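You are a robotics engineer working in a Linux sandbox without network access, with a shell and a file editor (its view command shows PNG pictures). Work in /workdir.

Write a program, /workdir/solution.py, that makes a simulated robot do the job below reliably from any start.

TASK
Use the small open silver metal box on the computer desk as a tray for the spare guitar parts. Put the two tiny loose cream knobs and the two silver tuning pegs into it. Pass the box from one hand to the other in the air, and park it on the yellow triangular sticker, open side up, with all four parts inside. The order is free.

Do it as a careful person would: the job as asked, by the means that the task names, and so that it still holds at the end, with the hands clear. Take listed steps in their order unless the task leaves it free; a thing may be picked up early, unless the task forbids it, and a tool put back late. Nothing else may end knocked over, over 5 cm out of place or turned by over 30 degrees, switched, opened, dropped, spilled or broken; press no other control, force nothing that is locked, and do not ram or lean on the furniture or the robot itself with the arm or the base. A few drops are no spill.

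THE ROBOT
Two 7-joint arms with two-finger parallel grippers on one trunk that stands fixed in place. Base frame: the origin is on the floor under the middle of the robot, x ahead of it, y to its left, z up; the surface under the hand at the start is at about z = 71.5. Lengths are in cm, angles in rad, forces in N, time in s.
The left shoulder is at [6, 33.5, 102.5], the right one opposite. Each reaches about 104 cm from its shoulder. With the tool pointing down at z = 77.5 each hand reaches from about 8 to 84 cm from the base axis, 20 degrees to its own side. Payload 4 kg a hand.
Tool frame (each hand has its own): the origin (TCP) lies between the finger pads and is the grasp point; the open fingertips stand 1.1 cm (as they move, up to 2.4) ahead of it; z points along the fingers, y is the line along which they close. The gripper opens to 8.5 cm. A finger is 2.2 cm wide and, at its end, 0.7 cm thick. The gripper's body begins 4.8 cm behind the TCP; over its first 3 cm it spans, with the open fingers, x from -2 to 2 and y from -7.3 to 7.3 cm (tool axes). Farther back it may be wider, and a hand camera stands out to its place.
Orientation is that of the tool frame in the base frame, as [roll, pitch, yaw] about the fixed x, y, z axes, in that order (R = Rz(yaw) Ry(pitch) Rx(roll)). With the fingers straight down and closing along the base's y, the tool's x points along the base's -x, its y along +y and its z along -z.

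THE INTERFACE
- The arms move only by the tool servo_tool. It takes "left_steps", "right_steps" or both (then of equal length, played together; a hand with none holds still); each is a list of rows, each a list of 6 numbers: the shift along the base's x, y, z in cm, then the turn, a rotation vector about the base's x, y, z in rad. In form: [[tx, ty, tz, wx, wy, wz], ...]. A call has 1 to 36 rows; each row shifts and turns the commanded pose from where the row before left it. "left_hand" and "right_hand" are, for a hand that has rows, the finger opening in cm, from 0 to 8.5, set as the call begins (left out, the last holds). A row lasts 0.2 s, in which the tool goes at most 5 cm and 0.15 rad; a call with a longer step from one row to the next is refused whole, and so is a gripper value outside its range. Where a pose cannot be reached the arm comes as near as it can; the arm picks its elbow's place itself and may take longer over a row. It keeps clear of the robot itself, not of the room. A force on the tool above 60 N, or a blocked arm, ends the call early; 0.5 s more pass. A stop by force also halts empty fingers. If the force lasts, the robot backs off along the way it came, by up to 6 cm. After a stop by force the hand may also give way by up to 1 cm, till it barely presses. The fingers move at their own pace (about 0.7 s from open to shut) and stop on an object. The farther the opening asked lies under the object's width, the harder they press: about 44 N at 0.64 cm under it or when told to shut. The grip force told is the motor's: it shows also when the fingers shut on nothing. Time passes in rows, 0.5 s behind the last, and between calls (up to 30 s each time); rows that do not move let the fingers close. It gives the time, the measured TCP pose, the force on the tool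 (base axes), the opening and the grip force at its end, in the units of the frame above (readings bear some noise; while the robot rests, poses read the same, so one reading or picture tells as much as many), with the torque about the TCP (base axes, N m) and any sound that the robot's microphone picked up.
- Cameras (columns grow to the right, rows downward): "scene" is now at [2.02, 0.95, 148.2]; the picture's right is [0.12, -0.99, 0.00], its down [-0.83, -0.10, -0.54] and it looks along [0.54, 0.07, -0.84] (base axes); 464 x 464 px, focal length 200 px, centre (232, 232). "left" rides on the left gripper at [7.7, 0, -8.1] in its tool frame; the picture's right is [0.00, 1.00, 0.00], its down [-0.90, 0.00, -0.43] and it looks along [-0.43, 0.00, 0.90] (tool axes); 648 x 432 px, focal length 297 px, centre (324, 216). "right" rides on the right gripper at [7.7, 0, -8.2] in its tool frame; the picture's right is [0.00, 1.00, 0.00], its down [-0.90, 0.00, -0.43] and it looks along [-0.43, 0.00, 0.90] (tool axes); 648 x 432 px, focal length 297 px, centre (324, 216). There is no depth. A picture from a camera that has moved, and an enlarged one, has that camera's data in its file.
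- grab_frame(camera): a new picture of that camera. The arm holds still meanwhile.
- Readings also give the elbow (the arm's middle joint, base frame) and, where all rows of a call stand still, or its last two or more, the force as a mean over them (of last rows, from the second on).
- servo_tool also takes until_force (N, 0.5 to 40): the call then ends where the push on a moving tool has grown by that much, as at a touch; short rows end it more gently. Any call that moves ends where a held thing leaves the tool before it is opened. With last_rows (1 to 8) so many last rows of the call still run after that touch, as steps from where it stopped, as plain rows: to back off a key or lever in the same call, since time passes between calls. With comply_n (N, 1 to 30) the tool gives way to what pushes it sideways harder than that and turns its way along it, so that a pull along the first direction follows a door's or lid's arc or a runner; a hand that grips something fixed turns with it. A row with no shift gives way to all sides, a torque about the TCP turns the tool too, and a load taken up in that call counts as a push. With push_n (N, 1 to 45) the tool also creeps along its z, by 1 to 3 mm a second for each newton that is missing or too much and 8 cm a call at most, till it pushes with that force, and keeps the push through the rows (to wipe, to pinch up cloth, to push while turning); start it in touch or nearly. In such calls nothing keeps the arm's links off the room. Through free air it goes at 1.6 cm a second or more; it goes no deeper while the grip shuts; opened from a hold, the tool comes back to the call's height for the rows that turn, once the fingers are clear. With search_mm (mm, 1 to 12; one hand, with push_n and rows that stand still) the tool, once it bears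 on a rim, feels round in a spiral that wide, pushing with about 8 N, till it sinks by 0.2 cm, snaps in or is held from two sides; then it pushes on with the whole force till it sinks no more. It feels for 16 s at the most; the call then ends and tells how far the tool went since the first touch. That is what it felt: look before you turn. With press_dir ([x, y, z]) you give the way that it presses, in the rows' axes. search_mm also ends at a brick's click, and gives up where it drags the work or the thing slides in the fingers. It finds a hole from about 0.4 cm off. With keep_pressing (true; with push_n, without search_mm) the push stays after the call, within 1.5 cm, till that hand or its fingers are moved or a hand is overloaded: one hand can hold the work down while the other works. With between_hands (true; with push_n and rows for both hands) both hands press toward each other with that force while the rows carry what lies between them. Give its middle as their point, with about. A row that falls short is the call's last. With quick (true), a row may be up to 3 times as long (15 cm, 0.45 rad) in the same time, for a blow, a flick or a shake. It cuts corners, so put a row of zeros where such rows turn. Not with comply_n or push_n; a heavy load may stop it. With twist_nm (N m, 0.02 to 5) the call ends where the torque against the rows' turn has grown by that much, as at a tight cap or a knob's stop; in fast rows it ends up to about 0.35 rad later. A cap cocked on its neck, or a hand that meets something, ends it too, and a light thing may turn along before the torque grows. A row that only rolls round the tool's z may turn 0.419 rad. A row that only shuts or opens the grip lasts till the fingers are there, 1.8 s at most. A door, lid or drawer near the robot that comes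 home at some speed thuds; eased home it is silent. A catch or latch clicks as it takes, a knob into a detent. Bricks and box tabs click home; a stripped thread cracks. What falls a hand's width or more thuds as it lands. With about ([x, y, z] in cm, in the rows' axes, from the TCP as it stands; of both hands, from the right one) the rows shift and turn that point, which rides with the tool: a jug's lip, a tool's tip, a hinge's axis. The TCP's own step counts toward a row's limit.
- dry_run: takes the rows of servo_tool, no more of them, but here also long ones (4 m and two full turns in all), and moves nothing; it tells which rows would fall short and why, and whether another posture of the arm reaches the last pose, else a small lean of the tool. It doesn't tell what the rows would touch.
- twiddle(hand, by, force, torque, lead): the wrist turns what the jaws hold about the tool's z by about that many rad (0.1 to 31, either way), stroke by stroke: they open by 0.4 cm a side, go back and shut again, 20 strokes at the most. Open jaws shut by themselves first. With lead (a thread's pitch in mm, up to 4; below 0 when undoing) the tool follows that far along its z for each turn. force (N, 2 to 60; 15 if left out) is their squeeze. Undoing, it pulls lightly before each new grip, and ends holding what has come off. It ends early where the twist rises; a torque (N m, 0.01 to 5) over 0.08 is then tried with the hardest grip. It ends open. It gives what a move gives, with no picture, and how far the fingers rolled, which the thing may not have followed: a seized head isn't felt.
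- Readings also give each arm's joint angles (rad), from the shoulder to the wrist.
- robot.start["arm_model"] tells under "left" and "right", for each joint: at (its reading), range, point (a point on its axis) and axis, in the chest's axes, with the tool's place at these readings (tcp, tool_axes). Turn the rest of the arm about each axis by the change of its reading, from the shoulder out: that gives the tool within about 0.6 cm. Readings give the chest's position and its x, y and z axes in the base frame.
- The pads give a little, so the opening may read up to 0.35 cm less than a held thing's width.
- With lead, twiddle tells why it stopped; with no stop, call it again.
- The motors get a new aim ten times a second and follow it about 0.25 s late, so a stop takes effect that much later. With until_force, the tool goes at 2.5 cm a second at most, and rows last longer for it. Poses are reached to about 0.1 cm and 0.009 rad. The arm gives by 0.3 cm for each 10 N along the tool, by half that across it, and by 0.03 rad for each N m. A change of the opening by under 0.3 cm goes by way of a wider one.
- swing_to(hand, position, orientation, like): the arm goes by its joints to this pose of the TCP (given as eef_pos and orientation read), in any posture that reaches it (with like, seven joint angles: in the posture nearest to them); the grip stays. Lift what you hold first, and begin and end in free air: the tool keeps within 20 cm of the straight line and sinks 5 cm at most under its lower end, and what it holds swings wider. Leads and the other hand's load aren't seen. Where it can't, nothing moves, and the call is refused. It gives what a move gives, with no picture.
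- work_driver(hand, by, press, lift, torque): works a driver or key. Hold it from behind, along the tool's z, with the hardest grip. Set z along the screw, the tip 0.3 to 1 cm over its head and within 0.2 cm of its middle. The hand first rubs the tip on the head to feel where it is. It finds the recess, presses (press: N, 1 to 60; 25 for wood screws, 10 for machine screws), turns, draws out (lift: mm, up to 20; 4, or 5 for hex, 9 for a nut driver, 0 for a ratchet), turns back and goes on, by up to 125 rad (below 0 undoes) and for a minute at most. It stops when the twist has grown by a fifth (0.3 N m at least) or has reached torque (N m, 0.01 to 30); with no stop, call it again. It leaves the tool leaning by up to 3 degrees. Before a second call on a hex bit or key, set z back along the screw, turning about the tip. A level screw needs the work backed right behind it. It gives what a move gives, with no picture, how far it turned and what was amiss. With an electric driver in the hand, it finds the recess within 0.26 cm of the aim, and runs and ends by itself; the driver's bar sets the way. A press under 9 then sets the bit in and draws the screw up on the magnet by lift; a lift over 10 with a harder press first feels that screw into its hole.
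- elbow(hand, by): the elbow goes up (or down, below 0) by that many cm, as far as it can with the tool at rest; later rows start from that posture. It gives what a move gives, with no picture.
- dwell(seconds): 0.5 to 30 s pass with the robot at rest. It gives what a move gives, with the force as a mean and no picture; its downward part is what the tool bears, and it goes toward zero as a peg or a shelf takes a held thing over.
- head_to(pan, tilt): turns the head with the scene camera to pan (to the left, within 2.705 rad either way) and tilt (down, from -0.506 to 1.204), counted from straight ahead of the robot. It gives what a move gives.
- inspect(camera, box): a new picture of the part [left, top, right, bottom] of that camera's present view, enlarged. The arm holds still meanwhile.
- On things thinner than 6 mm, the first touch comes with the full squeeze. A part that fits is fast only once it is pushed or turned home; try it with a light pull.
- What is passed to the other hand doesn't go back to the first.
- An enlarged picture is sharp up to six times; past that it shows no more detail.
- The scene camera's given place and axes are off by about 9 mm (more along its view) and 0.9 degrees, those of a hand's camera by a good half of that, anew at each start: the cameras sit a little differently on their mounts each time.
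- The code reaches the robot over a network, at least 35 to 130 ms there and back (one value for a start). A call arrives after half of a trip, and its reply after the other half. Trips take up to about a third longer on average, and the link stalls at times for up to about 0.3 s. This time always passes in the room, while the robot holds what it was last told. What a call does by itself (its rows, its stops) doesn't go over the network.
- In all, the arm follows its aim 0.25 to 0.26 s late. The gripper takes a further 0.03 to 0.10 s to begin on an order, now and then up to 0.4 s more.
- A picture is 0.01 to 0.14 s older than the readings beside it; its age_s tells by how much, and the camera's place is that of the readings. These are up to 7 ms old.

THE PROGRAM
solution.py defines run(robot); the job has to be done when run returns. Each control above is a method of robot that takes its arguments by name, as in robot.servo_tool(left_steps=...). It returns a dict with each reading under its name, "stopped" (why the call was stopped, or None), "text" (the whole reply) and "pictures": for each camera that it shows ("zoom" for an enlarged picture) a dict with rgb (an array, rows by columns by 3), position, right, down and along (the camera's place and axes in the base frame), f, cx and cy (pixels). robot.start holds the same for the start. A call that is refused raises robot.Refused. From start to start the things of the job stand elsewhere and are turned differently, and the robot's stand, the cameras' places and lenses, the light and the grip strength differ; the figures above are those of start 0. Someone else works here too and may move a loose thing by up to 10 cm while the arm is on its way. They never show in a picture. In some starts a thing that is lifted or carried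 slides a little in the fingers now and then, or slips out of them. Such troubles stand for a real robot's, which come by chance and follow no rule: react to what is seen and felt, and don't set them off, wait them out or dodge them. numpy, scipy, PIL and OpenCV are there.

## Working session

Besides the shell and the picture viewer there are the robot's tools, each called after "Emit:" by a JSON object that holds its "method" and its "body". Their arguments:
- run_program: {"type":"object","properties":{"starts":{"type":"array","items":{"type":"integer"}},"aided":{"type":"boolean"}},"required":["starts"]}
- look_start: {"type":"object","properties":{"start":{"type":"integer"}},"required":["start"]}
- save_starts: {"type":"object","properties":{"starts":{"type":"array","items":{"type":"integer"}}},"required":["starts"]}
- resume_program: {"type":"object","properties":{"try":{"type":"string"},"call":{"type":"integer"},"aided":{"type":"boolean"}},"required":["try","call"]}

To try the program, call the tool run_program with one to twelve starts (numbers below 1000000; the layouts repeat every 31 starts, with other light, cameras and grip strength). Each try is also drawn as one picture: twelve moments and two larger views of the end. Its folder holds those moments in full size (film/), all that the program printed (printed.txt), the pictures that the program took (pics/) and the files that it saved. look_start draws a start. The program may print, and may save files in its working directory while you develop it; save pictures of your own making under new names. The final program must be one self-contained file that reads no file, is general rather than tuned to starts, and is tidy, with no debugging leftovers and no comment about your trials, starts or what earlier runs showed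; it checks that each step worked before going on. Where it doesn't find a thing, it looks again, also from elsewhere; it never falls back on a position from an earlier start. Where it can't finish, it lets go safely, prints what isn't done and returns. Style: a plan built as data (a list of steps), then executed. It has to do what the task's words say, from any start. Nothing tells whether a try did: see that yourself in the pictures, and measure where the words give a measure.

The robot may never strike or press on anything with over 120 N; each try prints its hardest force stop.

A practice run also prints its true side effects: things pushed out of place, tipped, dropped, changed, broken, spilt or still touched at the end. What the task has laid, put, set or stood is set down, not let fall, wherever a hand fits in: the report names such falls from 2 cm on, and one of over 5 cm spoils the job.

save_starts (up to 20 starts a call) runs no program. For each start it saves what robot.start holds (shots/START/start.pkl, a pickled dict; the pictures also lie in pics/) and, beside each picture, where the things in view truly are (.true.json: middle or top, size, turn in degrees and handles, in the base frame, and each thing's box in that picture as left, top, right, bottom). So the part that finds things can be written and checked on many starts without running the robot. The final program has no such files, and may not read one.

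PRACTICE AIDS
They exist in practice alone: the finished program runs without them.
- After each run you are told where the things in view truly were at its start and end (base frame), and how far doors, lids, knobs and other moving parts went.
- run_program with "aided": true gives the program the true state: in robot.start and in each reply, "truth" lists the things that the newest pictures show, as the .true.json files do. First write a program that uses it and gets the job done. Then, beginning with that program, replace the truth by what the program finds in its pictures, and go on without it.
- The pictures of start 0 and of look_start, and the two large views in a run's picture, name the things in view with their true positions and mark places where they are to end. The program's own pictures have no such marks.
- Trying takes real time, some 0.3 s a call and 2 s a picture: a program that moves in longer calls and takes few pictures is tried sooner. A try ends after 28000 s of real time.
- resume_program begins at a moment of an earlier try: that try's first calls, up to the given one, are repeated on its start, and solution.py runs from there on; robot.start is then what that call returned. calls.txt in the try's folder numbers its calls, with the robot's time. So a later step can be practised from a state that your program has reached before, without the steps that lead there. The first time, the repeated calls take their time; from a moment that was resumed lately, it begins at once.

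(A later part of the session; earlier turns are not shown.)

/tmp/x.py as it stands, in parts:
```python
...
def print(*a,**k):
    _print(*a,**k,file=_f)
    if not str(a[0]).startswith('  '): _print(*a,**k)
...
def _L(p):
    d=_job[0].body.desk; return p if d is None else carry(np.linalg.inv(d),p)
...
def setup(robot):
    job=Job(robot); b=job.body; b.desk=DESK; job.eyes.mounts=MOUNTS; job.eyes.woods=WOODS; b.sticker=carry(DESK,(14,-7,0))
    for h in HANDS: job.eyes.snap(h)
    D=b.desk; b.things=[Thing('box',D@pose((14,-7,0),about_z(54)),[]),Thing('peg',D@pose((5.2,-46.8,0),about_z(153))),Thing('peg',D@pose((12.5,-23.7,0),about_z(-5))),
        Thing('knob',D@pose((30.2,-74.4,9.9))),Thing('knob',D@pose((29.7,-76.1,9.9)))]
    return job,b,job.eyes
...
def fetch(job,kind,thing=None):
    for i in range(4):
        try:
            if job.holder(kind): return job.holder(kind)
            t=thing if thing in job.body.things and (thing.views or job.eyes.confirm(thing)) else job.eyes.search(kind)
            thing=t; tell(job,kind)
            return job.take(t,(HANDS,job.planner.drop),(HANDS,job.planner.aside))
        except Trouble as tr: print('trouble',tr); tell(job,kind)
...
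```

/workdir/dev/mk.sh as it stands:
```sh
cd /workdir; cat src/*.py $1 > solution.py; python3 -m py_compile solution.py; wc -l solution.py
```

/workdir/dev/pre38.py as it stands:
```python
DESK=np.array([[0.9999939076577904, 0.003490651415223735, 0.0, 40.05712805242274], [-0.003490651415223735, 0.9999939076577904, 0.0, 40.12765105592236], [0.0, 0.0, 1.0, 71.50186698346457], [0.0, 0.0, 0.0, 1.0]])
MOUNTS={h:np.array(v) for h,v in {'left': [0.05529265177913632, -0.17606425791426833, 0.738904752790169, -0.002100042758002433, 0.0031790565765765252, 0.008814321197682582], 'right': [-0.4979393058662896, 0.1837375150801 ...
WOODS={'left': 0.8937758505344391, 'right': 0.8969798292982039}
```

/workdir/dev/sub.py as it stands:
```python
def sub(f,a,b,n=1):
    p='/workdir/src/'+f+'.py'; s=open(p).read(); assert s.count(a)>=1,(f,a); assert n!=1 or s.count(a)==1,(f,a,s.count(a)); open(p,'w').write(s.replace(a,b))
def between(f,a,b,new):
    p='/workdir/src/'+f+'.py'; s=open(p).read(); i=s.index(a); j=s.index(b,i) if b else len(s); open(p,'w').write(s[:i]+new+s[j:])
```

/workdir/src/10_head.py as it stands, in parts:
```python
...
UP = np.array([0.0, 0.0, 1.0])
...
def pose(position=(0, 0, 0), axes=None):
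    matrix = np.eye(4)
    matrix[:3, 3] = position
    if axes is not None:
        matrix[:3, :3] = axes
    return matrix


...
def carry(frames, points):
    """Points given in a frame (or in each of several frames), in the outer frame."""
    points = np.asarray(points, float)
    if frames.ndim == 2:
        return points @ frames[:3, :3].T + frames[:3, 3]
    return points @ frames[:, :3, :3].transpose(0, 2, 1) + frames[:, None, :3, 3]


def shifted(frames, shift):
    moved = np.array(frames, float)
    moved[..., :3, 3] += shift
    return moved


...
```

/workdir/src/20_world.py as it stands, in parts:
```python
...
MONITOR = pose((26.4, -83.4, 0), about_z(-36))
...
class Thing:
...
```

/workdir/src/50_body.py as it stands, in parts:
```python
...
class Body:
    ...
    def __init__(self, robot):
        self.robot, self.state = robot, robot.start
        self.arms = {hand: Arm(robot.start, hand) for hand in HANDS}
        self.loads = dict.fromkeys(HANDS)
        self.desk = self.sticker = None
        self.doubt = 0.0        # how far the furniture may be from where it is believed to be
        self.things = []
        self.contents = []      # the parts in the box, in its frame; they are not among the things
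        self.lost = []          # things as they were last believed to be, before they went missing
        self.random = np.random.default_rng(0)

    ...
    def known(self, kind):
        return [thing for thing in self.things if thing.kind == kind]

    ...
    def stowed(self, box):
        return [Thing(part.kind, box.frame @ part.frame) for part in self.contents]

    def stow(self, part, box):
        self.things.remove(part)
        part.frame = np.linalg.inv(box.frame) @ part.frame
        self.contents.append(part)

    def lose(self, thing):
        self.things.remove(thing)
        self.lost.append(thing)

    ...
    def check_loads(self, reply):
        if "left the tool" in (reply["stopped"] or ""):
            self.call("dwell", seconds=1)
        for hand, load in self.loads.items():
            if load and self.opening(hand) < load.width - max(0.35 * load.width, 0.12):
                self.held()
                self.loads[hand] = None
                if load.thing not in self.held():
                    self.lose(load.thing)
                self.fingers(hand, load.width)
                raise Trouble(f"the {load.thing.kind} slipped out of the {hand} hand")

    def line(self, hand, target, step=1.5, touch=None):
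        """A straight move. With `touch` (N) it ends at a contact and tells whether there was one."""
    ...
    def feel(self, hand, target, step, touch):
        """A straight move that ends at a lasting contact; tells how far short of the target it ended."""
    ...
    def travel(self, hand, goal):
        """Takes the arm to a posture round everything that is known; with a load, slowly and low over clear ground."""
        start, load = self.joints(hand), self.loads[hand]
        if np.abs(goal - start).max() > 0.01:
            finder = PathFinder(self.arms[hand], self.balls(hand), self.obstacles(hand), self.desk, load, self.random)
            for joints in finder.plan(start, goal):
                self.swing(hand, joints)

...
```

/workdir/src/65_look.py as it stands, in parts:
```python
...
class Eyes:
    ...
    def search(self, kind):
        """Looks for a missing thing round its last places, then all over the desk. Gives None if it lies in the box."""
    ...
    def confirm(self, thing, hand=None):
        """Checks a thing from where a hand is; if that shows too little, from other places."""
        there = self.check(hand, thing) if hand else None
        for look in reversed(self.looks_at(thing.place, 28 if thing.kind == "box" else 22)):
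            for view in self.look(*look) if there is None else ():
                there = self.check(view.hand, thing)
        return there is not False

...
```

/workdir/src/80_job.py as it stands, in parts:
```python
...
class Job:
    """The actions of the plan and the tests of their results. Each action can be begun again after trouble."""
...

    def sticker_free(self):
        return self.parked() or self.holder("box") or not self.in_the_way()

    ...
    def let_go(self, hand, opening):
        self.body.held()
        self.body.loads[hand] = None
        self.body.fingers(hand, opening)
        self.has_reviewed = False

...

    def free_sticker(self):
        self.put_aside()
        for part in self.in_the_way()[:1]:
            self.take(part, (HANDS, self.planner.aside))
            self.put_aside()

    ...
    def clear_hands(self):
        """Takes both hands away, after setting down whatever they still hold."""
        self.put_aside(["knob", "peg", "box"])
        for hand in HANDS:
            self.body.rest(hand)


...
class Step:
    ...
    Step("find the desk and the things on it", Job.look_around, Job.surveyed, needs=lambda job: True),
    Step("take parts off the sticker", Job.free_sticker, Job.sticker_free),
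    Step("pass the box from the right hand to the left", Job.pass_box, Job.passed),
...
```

```bash
cd /workdir; export OMP_NUM_THREADS=1; cat > /tmp/r.py <<'E'
def _run(robot):
    job,b,e=setup(robot); M=b.desk@MONITOR; pl=job.planner
    e.confirm(b.things[0]); job.stow('knob',1)
    thing=b.known('knob')[0]; real=pl.pick
    pl.pick=lambda t,h,s,sc:real(t,h,s,True); hand=fetch(job,'knob',thing); pl.pick=real
    for x,y in[(1.5,17.7),(2.5,8),(3,13),(.3,20.5)]:
        if not hand: print('GAVE UP'); break
        load=b.loads[hand]; thing=load.thing; v=Thing('knob',pose(carry(M,(x,y,9.9))))
        P=real(v,[hand],pl.aside,True)
        if not P: print('no pick',x,y); continue
        try:
            b.travel(hand,P.posture)
            for T in P.way_in: b.feel(hand,shifted(T,.1*UP),.5,5)
            job.let_go(hand,P.grip.opening)
            for T in P.way_in[::-1]: b.line(hand,T)
            thing.frame=b.desk@pose((30,-75,9.9)); b.lose(thing); b.lost=b.lost[-1:]; print('placed',x,y,_L(v.place))
        except Trouble as tr: print('trouble',tr)
        hand=fetch(job,'knob',thing)
    try: job.stow('knob',2); job.clear_hands()
    except Trouble as tr: print('trouble',tr)
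E
cat dev/pre38.py dev/trace.py dev/x3.py /tmp/r.py > /tmp/x.py; sh dev/mk.sh /tmp/x.py
```

```text
2312 solution.py
```

Emit:
{"method": "resume_program", "body": {"try": "009_start38", "call": 118, "aided": true}}

```text
start 38: the program crashed; ended at 369 s after 42 calls; force stops 0; side effects: none; picture: runs/016_start38/film.png
truly, at the start (base frame, cm): spare guitar knob middle [70.3, -34.4, 82.3], turned -90.0 degrees; open pedal shell middle [46.3, 1.9, 73.3], turned 98.0 degrees; spare guitar knob middle [69.8, -36.0, 82.3], turned -90.0 degrees; spare tuning peg middle [44.3, 18.7, 73.0], turned 14.0 degrees; spare tuning peg middle [45.2, -6.8, 73.0], turned 153.0 degrees; triangle sticker middle [55.1, 33.2, 71.5], turned -90.0 degrees; wireless microphone middle [48.2, -0.4, 91.1], turned -90.0 degrees; alt key middle [61.1, 21.3, 73.6], slid to -0.0 (shut 0.0, open 0.3); function key middle [61.0, 23.6, 73.6], slid to -0.0 (shut 0.0, open 0.3); control key middle [60.9, 25.9, 73.6], slid to -0.0 (shut 0.0, open 0.3); letter z key middle [62.9, 22.1, 73.7], slid to -0.0 (shut 0.0, open 0.3); letter x key middle [62.9, 20.3, 73.7], slid to -0.0 (shut 0.0, open 0.3); shift key middle [62.8, 25.0, 73.7], slid to -0.0 (shut 0.0, open 0.3); letter c key middle [63.0, 18.4, 73.7], slid to -0.0 (shut 0.0, open 0.3); space key middle [61.3, 14.5, 73.5], slid to -0.0 (shut 0.0, open 0.3); letter v key middle [63.1, 16.6, 73.7], slid to -0.0 (shut 0.0, open 0.3)
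truly, at the end (base frame, cm): spare guitar knob middle [54.0, 35.7, 72.6], turned -153.0 degrees; open pedal shell middle [53.9, 33.1, 73.4], turned 144.0 degrees; spare guitar knob middle [69.7, -36.4, 82.3], turned -88.0 degrees; spare tuning peg middle [52.5, 16.3, 73.0], turned -5.0 degrees; spare tuning peg middle [45.2, -6.8, 73.0], turned 153.0 degrees; triangle sticker middle [55.1, 33.2, 71.5], turned -90.0 degrees; control key middle [60.9, 25.9, 73.6], slid to -0.0 (shut 0.0, open 0.3); shift key middle [62.8, 25.0, 73.7], slid to -0.0 (shut 0.0, open 0.3); function key middle [61.0, 23.6, 73.6], slid to -0.0 (shut 0.0, open 0.3); caps lock key middle [64.6, 25.5, 73.8], slid to -0.0 (shut 0.0, open 0.3); tab key middle [66.4, 25.8, 74.0], slid to -0.0 (shut 0.0, open 0.3); alt key middle [61.1, 21.3, 73.6], slid to -0.0 (shut 0.0, open 0.3); letter z key middle [62.9, 22.1, 73.7], slid to -0.0 (shut 0.0, open 0.3); letter a key middle [64.7, 23.0, 73.8], slid to -0.0 (shut 0.0, open 0.3); backtick key middle [68.2, 26.4, 74.1], slid to -0.0 (shut 0.0, open 0.3); letter q key middle [66.5, 23.6, 74.0], slid to -0.0 (shut 0.0, open 0.3)
truly, parts that move: alt key slides from 0 (shut) to 3 (open) mm: -0 at the start, -0 to -0 on the way, -0 at the end; function key slides from 0 (shut) to 3 (open) mm: -0 at the start, -0 to -0 on the way, -0 at the end; control key slides from 0 (shut) to 3 (open) mm: -0 at the start, -0 to -0 on the way, -0 at the end; letter z key slides from 0 (shut) to 3 (open) mm: -0 at the start, -0 to -0 on the way, -0 at the end; letter x key slides from 0 (shut) to 3 (open) mm: -0 at the start, -0 to -0 on the way, -0 at the end; shift key slides from 0 (shut) to 3 (open) mm: -0 at the start, -0 to -0 on the way, -0 at the end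; letter c key slides from 0 (shut) to 3 (open) mm: -0 at the start, -0 to -0 on the way, -0 at the end; space key slides from 0 (shut) to 3 (open) mm: -0 at the start, -0 to -0 on the way, -0 at the end
cpu 20 sim 369.0
Traceback (most recent call last):
  File "solution.py", line 2259, in run
    try: _run(robot)
         ~~~~^^^^^^^
  File "solution.py", line 2295, in _run
    e.confirm(b.things[0]); job.stow('knob',1)
                            ~~~~~~~~^^^^^^^^^^
  File "solution.py", line 2116, in stow
    body.feel(hand, tool, step=0.5, touch=2.5)
    ~~~~~~~~~^^^^^^^^^^^^^^^^^^^^^^^^^^^^^^^^^
  File "solution.py", line 944, in feel
    touched = self.line(hand, target, step, touch)
  File "solution.py", line 933, in line
    self.check_loads(reply)
    ~~~~~~~~~~~~~~~~^^^^^^^
  File "solution.py", line 925, in check_loads
    raise Trouble(f"the {load.thing.kind} slipped out of the {hand} hand")
<run_path>.Trouble: the knob slipped out of the right hand
```

```bash
cd /workdir; grep -v '^    #' runs/016_start38/trace.txt | cut -c1-150 | grep -v 'truth knob.* 1.4 *]' | head -70; grep -nE 'STOP|click' runs/016_start38/trace.txt | cut -c1-100
```

```text
  check #7 [1.08, 1.08] box True [14.   -6.98  0.  ] err[ 0.13  0.   -0.1 ] yaw0 lean0/0 0s
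  check #12 [1.33, 1.33] knob True [ 30.45 -74.45   9.9 ] err[ 0.05 -0.03  0.  ] lean0/0 0s
  check #15 [1.09, 1.2] knob True [ 30.46 -74.46   9.9 ] err[ 0.05 -0.04  0.  ] lean0/0 0s
  check #38 [1.15, 1.07] box True [13.96 -6.96  0.  ] err[ 0.1   0.02 -0.1 ] yaw0 lean0/0 1s
cpu 20 sim 369.0
36:    #40 t366.1 servo r [15.64 -4.6   5.21] az54 t40 w0.0 F0.3  STOP ng left the tool; the command
```

```bash
cd /workdir; export OMP_NUM_THREADS=1; tail -2 runs/016_start38/calls.txt | cut -c1-150; python3 - <<'E'
s=open('/tmp/r.py').read()
s=s.replace("e.confirm(b.things[0]); job.stow('knob',1)","k=b.things[3]; k.frame=b.desk@pose((16,-4,2)); b.lose(k); until(job,'knob',1)").replace("job.stow('knob',2);","until(job,'knob',2);")
open('/tmp/r.py','w').write(s)
open('dev/x3.py','a').write('''def until(job,kind,n):
    for i in range(5):
        if job.stowed(kind,n): return
        try: job.stow(kind,n)
        except Trouble as tr: print('trouble',tr)
''')
E
cat dev/pre38.py dev/trace.py dev/x3.py /tmp/r.py > /tmp/x.py; sh dev/mk.sh /tmp/x.py
```

```text
159 367.8 s dwell
160 369.0 s servo_tool
2317 solution.py
```

Emit:
{"method": "resume_program", "body": {"try": "016_start38", "call": 160, "aided": true}}

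```text
start 38: the program crashed; ended at 462 s after 47 calls; force stops 0; side effects: none; picture: runs/017_start38/film.png
truly, at the start (base frame, cm): spare guitar knob middle [70.3, -34.4, 82.3], turned -90.0 degrees; open pedal shell middle [46.3, 1.9, 73.3], turned 98.0 degrees; spare guitar knob middle [69.8, -36.0, 82.3], turned -90.0 degrees; spare tuning peg middle [44.3, 18.7, 73.0], turned 14.0 degrees; spare tuning peg middle [45.2, -6.8, 73.0], turned 153.0 degrees; triangle sticker middle [55.1, 33.2, 71.5], turned -90.0 degrees; wireless microphone middle [48.2, -0.4, 91.1], turned -90.0 degrees; alt key middle [61.1, 21.3, 73.6], slid to -0.0 (shut 0.0, open 0.3); function key middle [61.0, 23.6, 73.6], slid to -0.0 (shut 0.0, open 0.3); control key middle [60.9, 25.9, 73.6], slid to -0.0 (shut 0.0, open 0.3); letter z key middle [62.9, 22.1, 73.7], slid to -0.0 (shut 0.0, open 0.3); letter x key middle [62.9, 20.3, 73.7], slid to -0.0 (shut 0.0, open 0.3); shift key middle [62.8, 25.0, 73.7], slid to -0.0 (shut 0.0, open 0.3); letter c key middle [63.0, 18.4, 73.7], slid to -0.0 (shut 0.0, open 0.3); space key middle [61.3, 14.5, 73.5], slid to -0.0 (shut 0.0, open 0.3); letter v key middle [63.1, 16.6, 73.7], slid to -0.0 (shut 0.0, open 0.3)
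truly, at the end (base frame, cm): spare guitar knob middle [57.0, 36.1, 72.9], turned 61.0 degrees; open pedal shell middle [53.9, 33.2, 73.4], turned 144.0 degrees; spare guitar knob middle [53.6, 32.6, 72.6], turned 86.0 degrees; spare tuning peg middle [52.5, 16.3, 73.0], turned -5.0 degrees; spare tuning peg middle [45.2, -6.8, 73.0], turned 153.0 degrees; triangle sticker middle [55.1, 33.2, 71.5], turned -90.0 degrees; control key middle [60.9, 25.9, 73.6], slid to -0.0 (shut 0.0, open 0.3); shift key middle [62.8, 25.0, 73.7], slid to -0.0 (shut 0.0, open 0.3); function key middle [61.0, 23.6, 73.6], slid to -0.0 (shut 0.0, open 0.3); caps lock key middle [64.6, 25.5, 73.8], slid to -0.0 (shut 0.0, open 0.3); tab key middle [66.4, 25.8, 74.0], slid to -0.0 (shut 0.0, open 0.3); letter z key middle [62.9, 22.1, 73.7], slid to -0.0 (shut 0.0, open 0.3); alt key middle [61.1, 21.3, 73.6], slid to -0.0 (shut 0.0, open 0.3); backtick key middle [68.2, 26.4, 74.1], slid to -0.0 (shut 0.0, open 0.3); letter a key middle [64.7, 23.0, 73.8], slid to -0.0 (shut 0.0, open 0.3); letter q key middle [66.5, 23.6, 74.0], slid to -0.0 (shut 0.0, open 0.3)
truly, parts that move: alt key slides from 0 (shut) to 3 (open) mm: -0 at the start, -0 to -0 on the way, -0 at the end; function key slides from 0 (shut) to 3 (open) mm: -0 at the start, -0 to -0 on the way, -0 at the end; control key slides from 0 (shut) to 3 (open) mm: -0 at the start, -0 to -0 on the way, -0 at the end; letter z key slides from 0 (shut) to 3 (open) mm: -0 at the start, -0 to -0 on the way, -0 at the end; letter x key slides from 0 (shut) to 3 (open) mm: -0 at the start, -0 to -0 on the way, -0 at the end; shift key slides from 0 (shut) to 3 (open) mm: -0 at the start, -0 to -0 on the way, -0 at the end; letter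 c key slides from 0 (shut) to 3 (open) mm: -0 at the start, -0 to -0 on the way, -0 at the end; space key slides from 0 (shut) to 3 (open) mm: -0 at the start, -0 to -0 on the way, -0 at the end
cpu 21 sim 461.2
Traceback (most recent call last):
  File "solution.py", line 2259, in run
    try: _run(robot)
         ~~~~^^^^^^^
  File "solution.py", line 2301, in _run
    thing=b.known('knob')[0]; real=pl.pick
          ~~~~~~~~~~~~~~~^^^
IndexError: list index out of range
```

```bash
cd /workdir; grep -v '^    #' runs/017_start38/trace.txt | cut -c1-150 | grep -v 'truth knob.* 1.1 *]' | head -70; grep -nE 'STOP|click' runs/017_start38/trace.txt | cut -c1-100
```

```text
  check #9 [1.09, 1.09] box True [14.05 -6.92  0.  ] err[ 0.18 -0.04 -0.1 ] yaw0 lean0/0 1s
  check #15 [1.28, 1.28] knob True [ 29.95 -76.45   9.9 ] err[ 0.04 -0.03  0.  ] lean0/0 0s
  check #19 [1.27, 1.25] knob True [ 29.93 -76.46   9.9 ] err[ 0.02 -0.03  0.  ] lean0/0 0s
  check #40 [1.19, 1.1] box True [14.   -6.87  0.  ] err[ 0.13  0.01 -0.1 ] yaw0 lean0/0 1s
  check_stowed #46 [0.35] knob seen=True [3.6  0.02 0.4 ] err[-0.89  0.05 -0.1 ] lean0/0 0s
  check #47 [1.21, 1.11] box True [14.   -6.88  0.  ] err[ 0.13 -0.   -0.1 ] yaw0 lean0/0 1s
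cpu 21 sim 461.2
38:    #42 t457.2 servo r [15.63 -4.49  5.28] az54 t35 w1.05 F1.8  STOP ose now lies on the row's li
39:    #43 t458.4 servo r [15.66 -4.5   5.28] az54 t35 w1.05 F0.9  STOP ose now lies on the row's li
```

```bash
cd /workdir; export OMP_NUM_THREADS=1; cat > /tmp/e.py <<'E'
import sys; sys.path.insert(0,'dev')
from sub import *
sub('50_body','''        self.random = np''','''        self.fallen = []        # the kinds of those that slipped and have not been looked for
        self.random = np''')
sub('50_body','''                    self.lose(load.thing)
                self.fingers''','''                    self.lose(load.thing)
                    self.fallen.append(load.thing.kind)
                self.fingers''')
sub('80_job','''    def sticker_free(self):''','''    def nothing_fallen(self):
        return not self.body.fallen

    def sticker_free(self):''')
sub('80_job','''    def free_sticker(self):''','''    def find_fallen(self):
        self.eyes.search(self.body.fallen.pop())

    def free_sticker(self):''')
sub('80_job','''    Step("take parts off''','''    Step("find what has slipped out of a hand", Job.find_fallen, Job.nothing_fallen),
    Step("take parts off''')
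E
python3 /tmp/e.py; sed -i "s/b.lose(k); until(job,'knob',1)/b.lose(k); e.search('knob'); print('contents',[(c.kind,c.place) for c in b.contents])/" /tmp/r.py
cat dev/pre38.py dev/trace.py dev/x3.py /tmp/r.py > /tmp/x.py; sh dev/mk.sh /tmp/x.py
```

```text
2326 solution.py
```

Emit:
{"method": "resume_program", "body": {"try": "016_start38", "call": 160, "aided": true}}

```text
start 38: the program ran to its end; ended at 759 s after 161 calls; force stops 0; side effects: none; picture: runs/018_start38/film.png
truly, at the start (base frame, cm): spare guitar knob middle [70.3, -34.4, 82.3], turned -90.0 degrees; open pedal shell middle [46.3, 1.9, 73.3], turned 98.0 degrees; spare guitar knob middle [69.8, -36.0, 82.3], turned -90.0 degrees; spare tuning peg middle [44.3, 18.7, 73.0], turned 14.0 degrees; spare tuning peg middle [45.2, -6.8, 73.0], turned 153.0 degrees; triangle sticker middle [55.1, 33.2, 71.5], turned -90.0 degrees; wireless microphone middle [48.2, -0.4, 91.1], turned -90.0 degrees; alt key middle [61.1, 21.3, 73.6], slid to -0.0 (shut 0.0, open 0.3); function key middle [61.0, 23.6, 73.6], slid to -0.0 (shut 0.0, open 0.3); control key middle [60.9, 25.9, 73.6], slid to -0.0 (shut 0.0, open 0.3); letter z key middle [62.9, 22.1, 73.7], slid to -0.0 (shut 0.0, open 0.3); letter x key middle [62.9, 20.3, 73.7], slid to -0.0 (shut 0.0, open 0.3); shift key middle [62.8, 25.0, 73.7], slid to -0.0 (shut 0.0, open 0.3); letter c key middle [63.0, 18.4, 73.7], slid to -0.0 (shut 0.0, open 0.3); space key middle [61.3, 14.5, 73.5], slid to -0.0 (shut 0.0, open 0.3); letter v key middle [63.1, 16.6, 73.7], slid to -0.0 (shut 0.0, open 0.3)
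truly, at the end (base frame, cm): spare guitar knob middle [56.3, 36.2, 72.9], turned 63.0 degrees; open pedal shell middle [53.9, 33.2, 73.4], turned 144.0 degrees; spare guitar knob middle [54.7, 34.3, 72.9], turned 13.0 degrees; spare tuning peg middle [52.5, 16.3, 73.0], turned -5.0 degrees; spare tuning peg middle [45.2, -6.8, 73.0], turned 153.0 degrees; triangle sticker middle [55.1, 33.2, 71.5], turned -90.0 degrees; microphone boom middle [49.1, -23.3, 95.0], turned to -0.0 degrees (shut 0.0, open 40.0); microphone stand middle [48.0, -39.7, 88.7], turned -90.0 degrees
truly, parts that move: alt key slides from 0 (shut) to 3 (open) mm: -0 at the start, -0 to -0 on the way, -0 at the end; function key slides from 0 (shut) to 3 (open) mm: -0 at the start, -0 to -0 on the way, -0 at the end; control key slides from 0 (shut) to 3 (open) mm: -0 at the start, -0 to -0 on the way, -0 at the end; letter z key slides from 0 (shut) to 3 (open) mm: -0 at the start, -0 to -0 on the way, -0 at the end; letter x key slides from 0 (shut) to 3 (open) mm: -0 at the start, -0 to -0 on the way, -0 at the end; shift key slides from 0 (shut) to 3 (open) mm: -0 at the start, -0 to -0 on the way, -0 at the end; letter c key slides from 0 (shut) to 3 (open) mm: -0 at the start, -0 to -0 on the way, -0 at the end; space key slides from 0 (shut) to 3 (open) mm: -0 at the start, -0 to -0 on the way, -0 at the end
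contents [('knob', array([ 3.97, -0.01,  0.4 ]))]
placed 1.5 17.7 [ 38.02 -69.96   9.9 ]
no pick 2.5 8
no pick 3 13
placed 0.3 20.5 [ 38.69 -66.99   9.9 ]
trouble the knob slipped out of the right hand
cpu 134 sim 759.3
```

```bash
cd /workdir; grep -v '^    #' runs/018_start38/trace.txt | cut -c1-150 | grep -v 'truth knob.* 1.1 *]' | head -70; grep -nE 'STOP|click' runs/018_start38/trace.txt | cut -c1-100
```

```text
  pick_out #17 [0.18, 0.12, 0.3, 0.34, 0.28, 0.12, 0.33] knob 0.34 [10.84 -2.81  0.79] err[-6.3   1.   -0.75] lean99/0 6s
  pick_out_inside #23 [0.2, 0.24, 0.07, 0.18, 0.12, 0.14, 0.46, 0.46] knob True 5s
contents [('knob', array([ 3.97, -0.01,  0.4 ]))]
  check #29 [1.25, 1.25] knob True [ 29.93 -76.45   9.9 ] err[ 0.02 -0.03  0.  ] lean0/0 0s
  truth knob [16.26 -3.87  1.4 ] 0 63.0
  truth knob [ 29.91 -76.42  10.8 ] 0 -88.0
  check #35 [1.11, 1.14] knob True [ 29.94 -76.48   9.9 ] err[ 0.03 -0.05  0.  ] lean0/0 0s
placed 1.5 17.7 [ 38.02 -69.96   9.9 ]
  pick_out #67 [0.34, 0.79, 0.19, 0.2, 0.09, 0.14] knob 0.79 [ 37.72 -69.56   9.9 ] err[0.04 0.04 0.  ] lean0/0 5s
  pick_out #72 [0.99] knob 0.99 [ 37.72 -69.55   9.9 ] err[0.04 0.05 0.  ] lean0/0 1s
  truth knob [16.26 -3.87  1.4 ] 0 63.0
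  truth knob [ 37.69 -69.6   10.8 ] 0 -68.0
  check #77 [0.88, 0.94] knob True [ 37.74 -69.59   9.9 ] err[0.06 0.01 0.  ] lean0/0 1s
no pick 2.5 8
no pick 3 13
placed 0.3 20.5 [ 38.69 -66.99   9.9 ]
  pick_out #105 [0.34, 0.94] knob 0.94 [ 38.48 -66.65   9.9 ] err[0.01 0.04 0.  ] lean0/0 2s
  truth knob [16.26 -3.87  1.4 ] 0 63.0
  truth knob [ 38.48 -66.69  10.8 ] 0 -74.0
  check #109 [0.74, 0.87] knob True [ 38.51 -66.66   9.9 ] err[0.03 0.04 0.  ] lean0/0 1s
  check #117 [1.05, 1.05] box True [14.07 -6.95  0.  ] err[ 0.2  -0.07 -0.1 ] yaw1 lean0/0 0s
trouble the knob slipped out of the right hand
  pick_out #141 [1.12] knob 1.12 [  3.24 -25.87   0.  ] err[0.1  0.05 0.  ] lean0/0 1s
  check #144 [1.27, 1.14] knob True [  3.22 -25.85   0.  ] err[0.09 0.06 0.  ] lean0/0 0s
  check #154 [1.45, 1.14] box True [13.89 -6.91  0.  ] err[ 0.02 -0.03 -0.1 ] yaw-0 lean0/0 1s
  check_stowed #159 [0.51] knob seen=True [1.5  0.02 0.4 ] err[ 0.1   0.09 -0.1 ] lean0/0 0s
  check #160 [1.51, 1.23] box True [13.9  -6.91  0.  ] err[ 0.03 -0.03 -0.1 ] yaw-0 lean0/0 1s
cpu 134 sim 759.3
79:    #91 t615.2 servo r [ 37.82 -65.94  12.72] az-45 t64 w1.03 F2.5  STOP ose now lies on the row'
116:    #129 t687.9 swing r [  5.87 -27.06   5.4 ] az-44 t11 w0.04 F1.2  STOP ng left the tool; the 
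```

```bash
cd /workdir && ls src dev runs | head -120 && wc -l src/* && cat dev/mk.sh
```

```text
dev:
aided_eyes.py
cal0.pkl
ds.py
ds2.py
e1.py
e2.py
fake.py
k1.py
k2.py
k3.py
k4.py
k5.py
k6.py
kin0.py
lib.py
lib0.py
logs.py
mk.sh
mk_aided.sh
mont.py
p1.py
p2.py
p3.py
p4.py
p5.py
p6.py
pre38.py
sc.py
sub.py
t1.py
t10.py
t11.py
t12.py
t13.py
t14.py
t15.py
t16.py
t17.py
t18.py
t19.py
t2.py
t20.py
t21.py
t22.py
t23.py
t24.py
t25.py
t26.py
t27.py
t28.py
t29.py
t3.py
t30.py
t31.py
t32.py
t4.py
t40.py
t41.py
t42.py
t43.py
t44.py
t45.py
t46.py
t47.py
t48.py
t49.py
t5.py
t50.py
t51.py
t52.py
t53.py
t54.py
t55.py
t6.py
t7.py
t8.py
t9.py
trace.py
v1.py
v2.py
v3.py
v4.py
v5.py
v6.py
v7.py
wd.py
x1.py
x2.py
x3.py

runs:
003_start0
004_start0
005_start0
006_start1
006_start2
006_start3
006_start5
007_start1
007_start10
007_start16
007_start24
007_start3
007_start4
008_start16
009_start31
009_start33
009_start36
009_start37
009_start38
009_start39
009_start40
009_start42
009_start43
009_start44
009_start45
009_start51
010_start38
011_start38
   109 src/10_head.py
   351 src/20_world.py
    84 src/40_grasps.py
   217 src/45_paths.py
   239 src/50_body.py
   267 src/60_planner.py
   141 src/62_views.py
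   126 src/63_fit.py
    94 src/64_find.py
   288 src/65_look.py
   287 src/80_job.py
  2203 total
cd /workdir; cat src/*.py $1 > solution.py; python3 -m py_compile solution.py; wc -l solution.py
```

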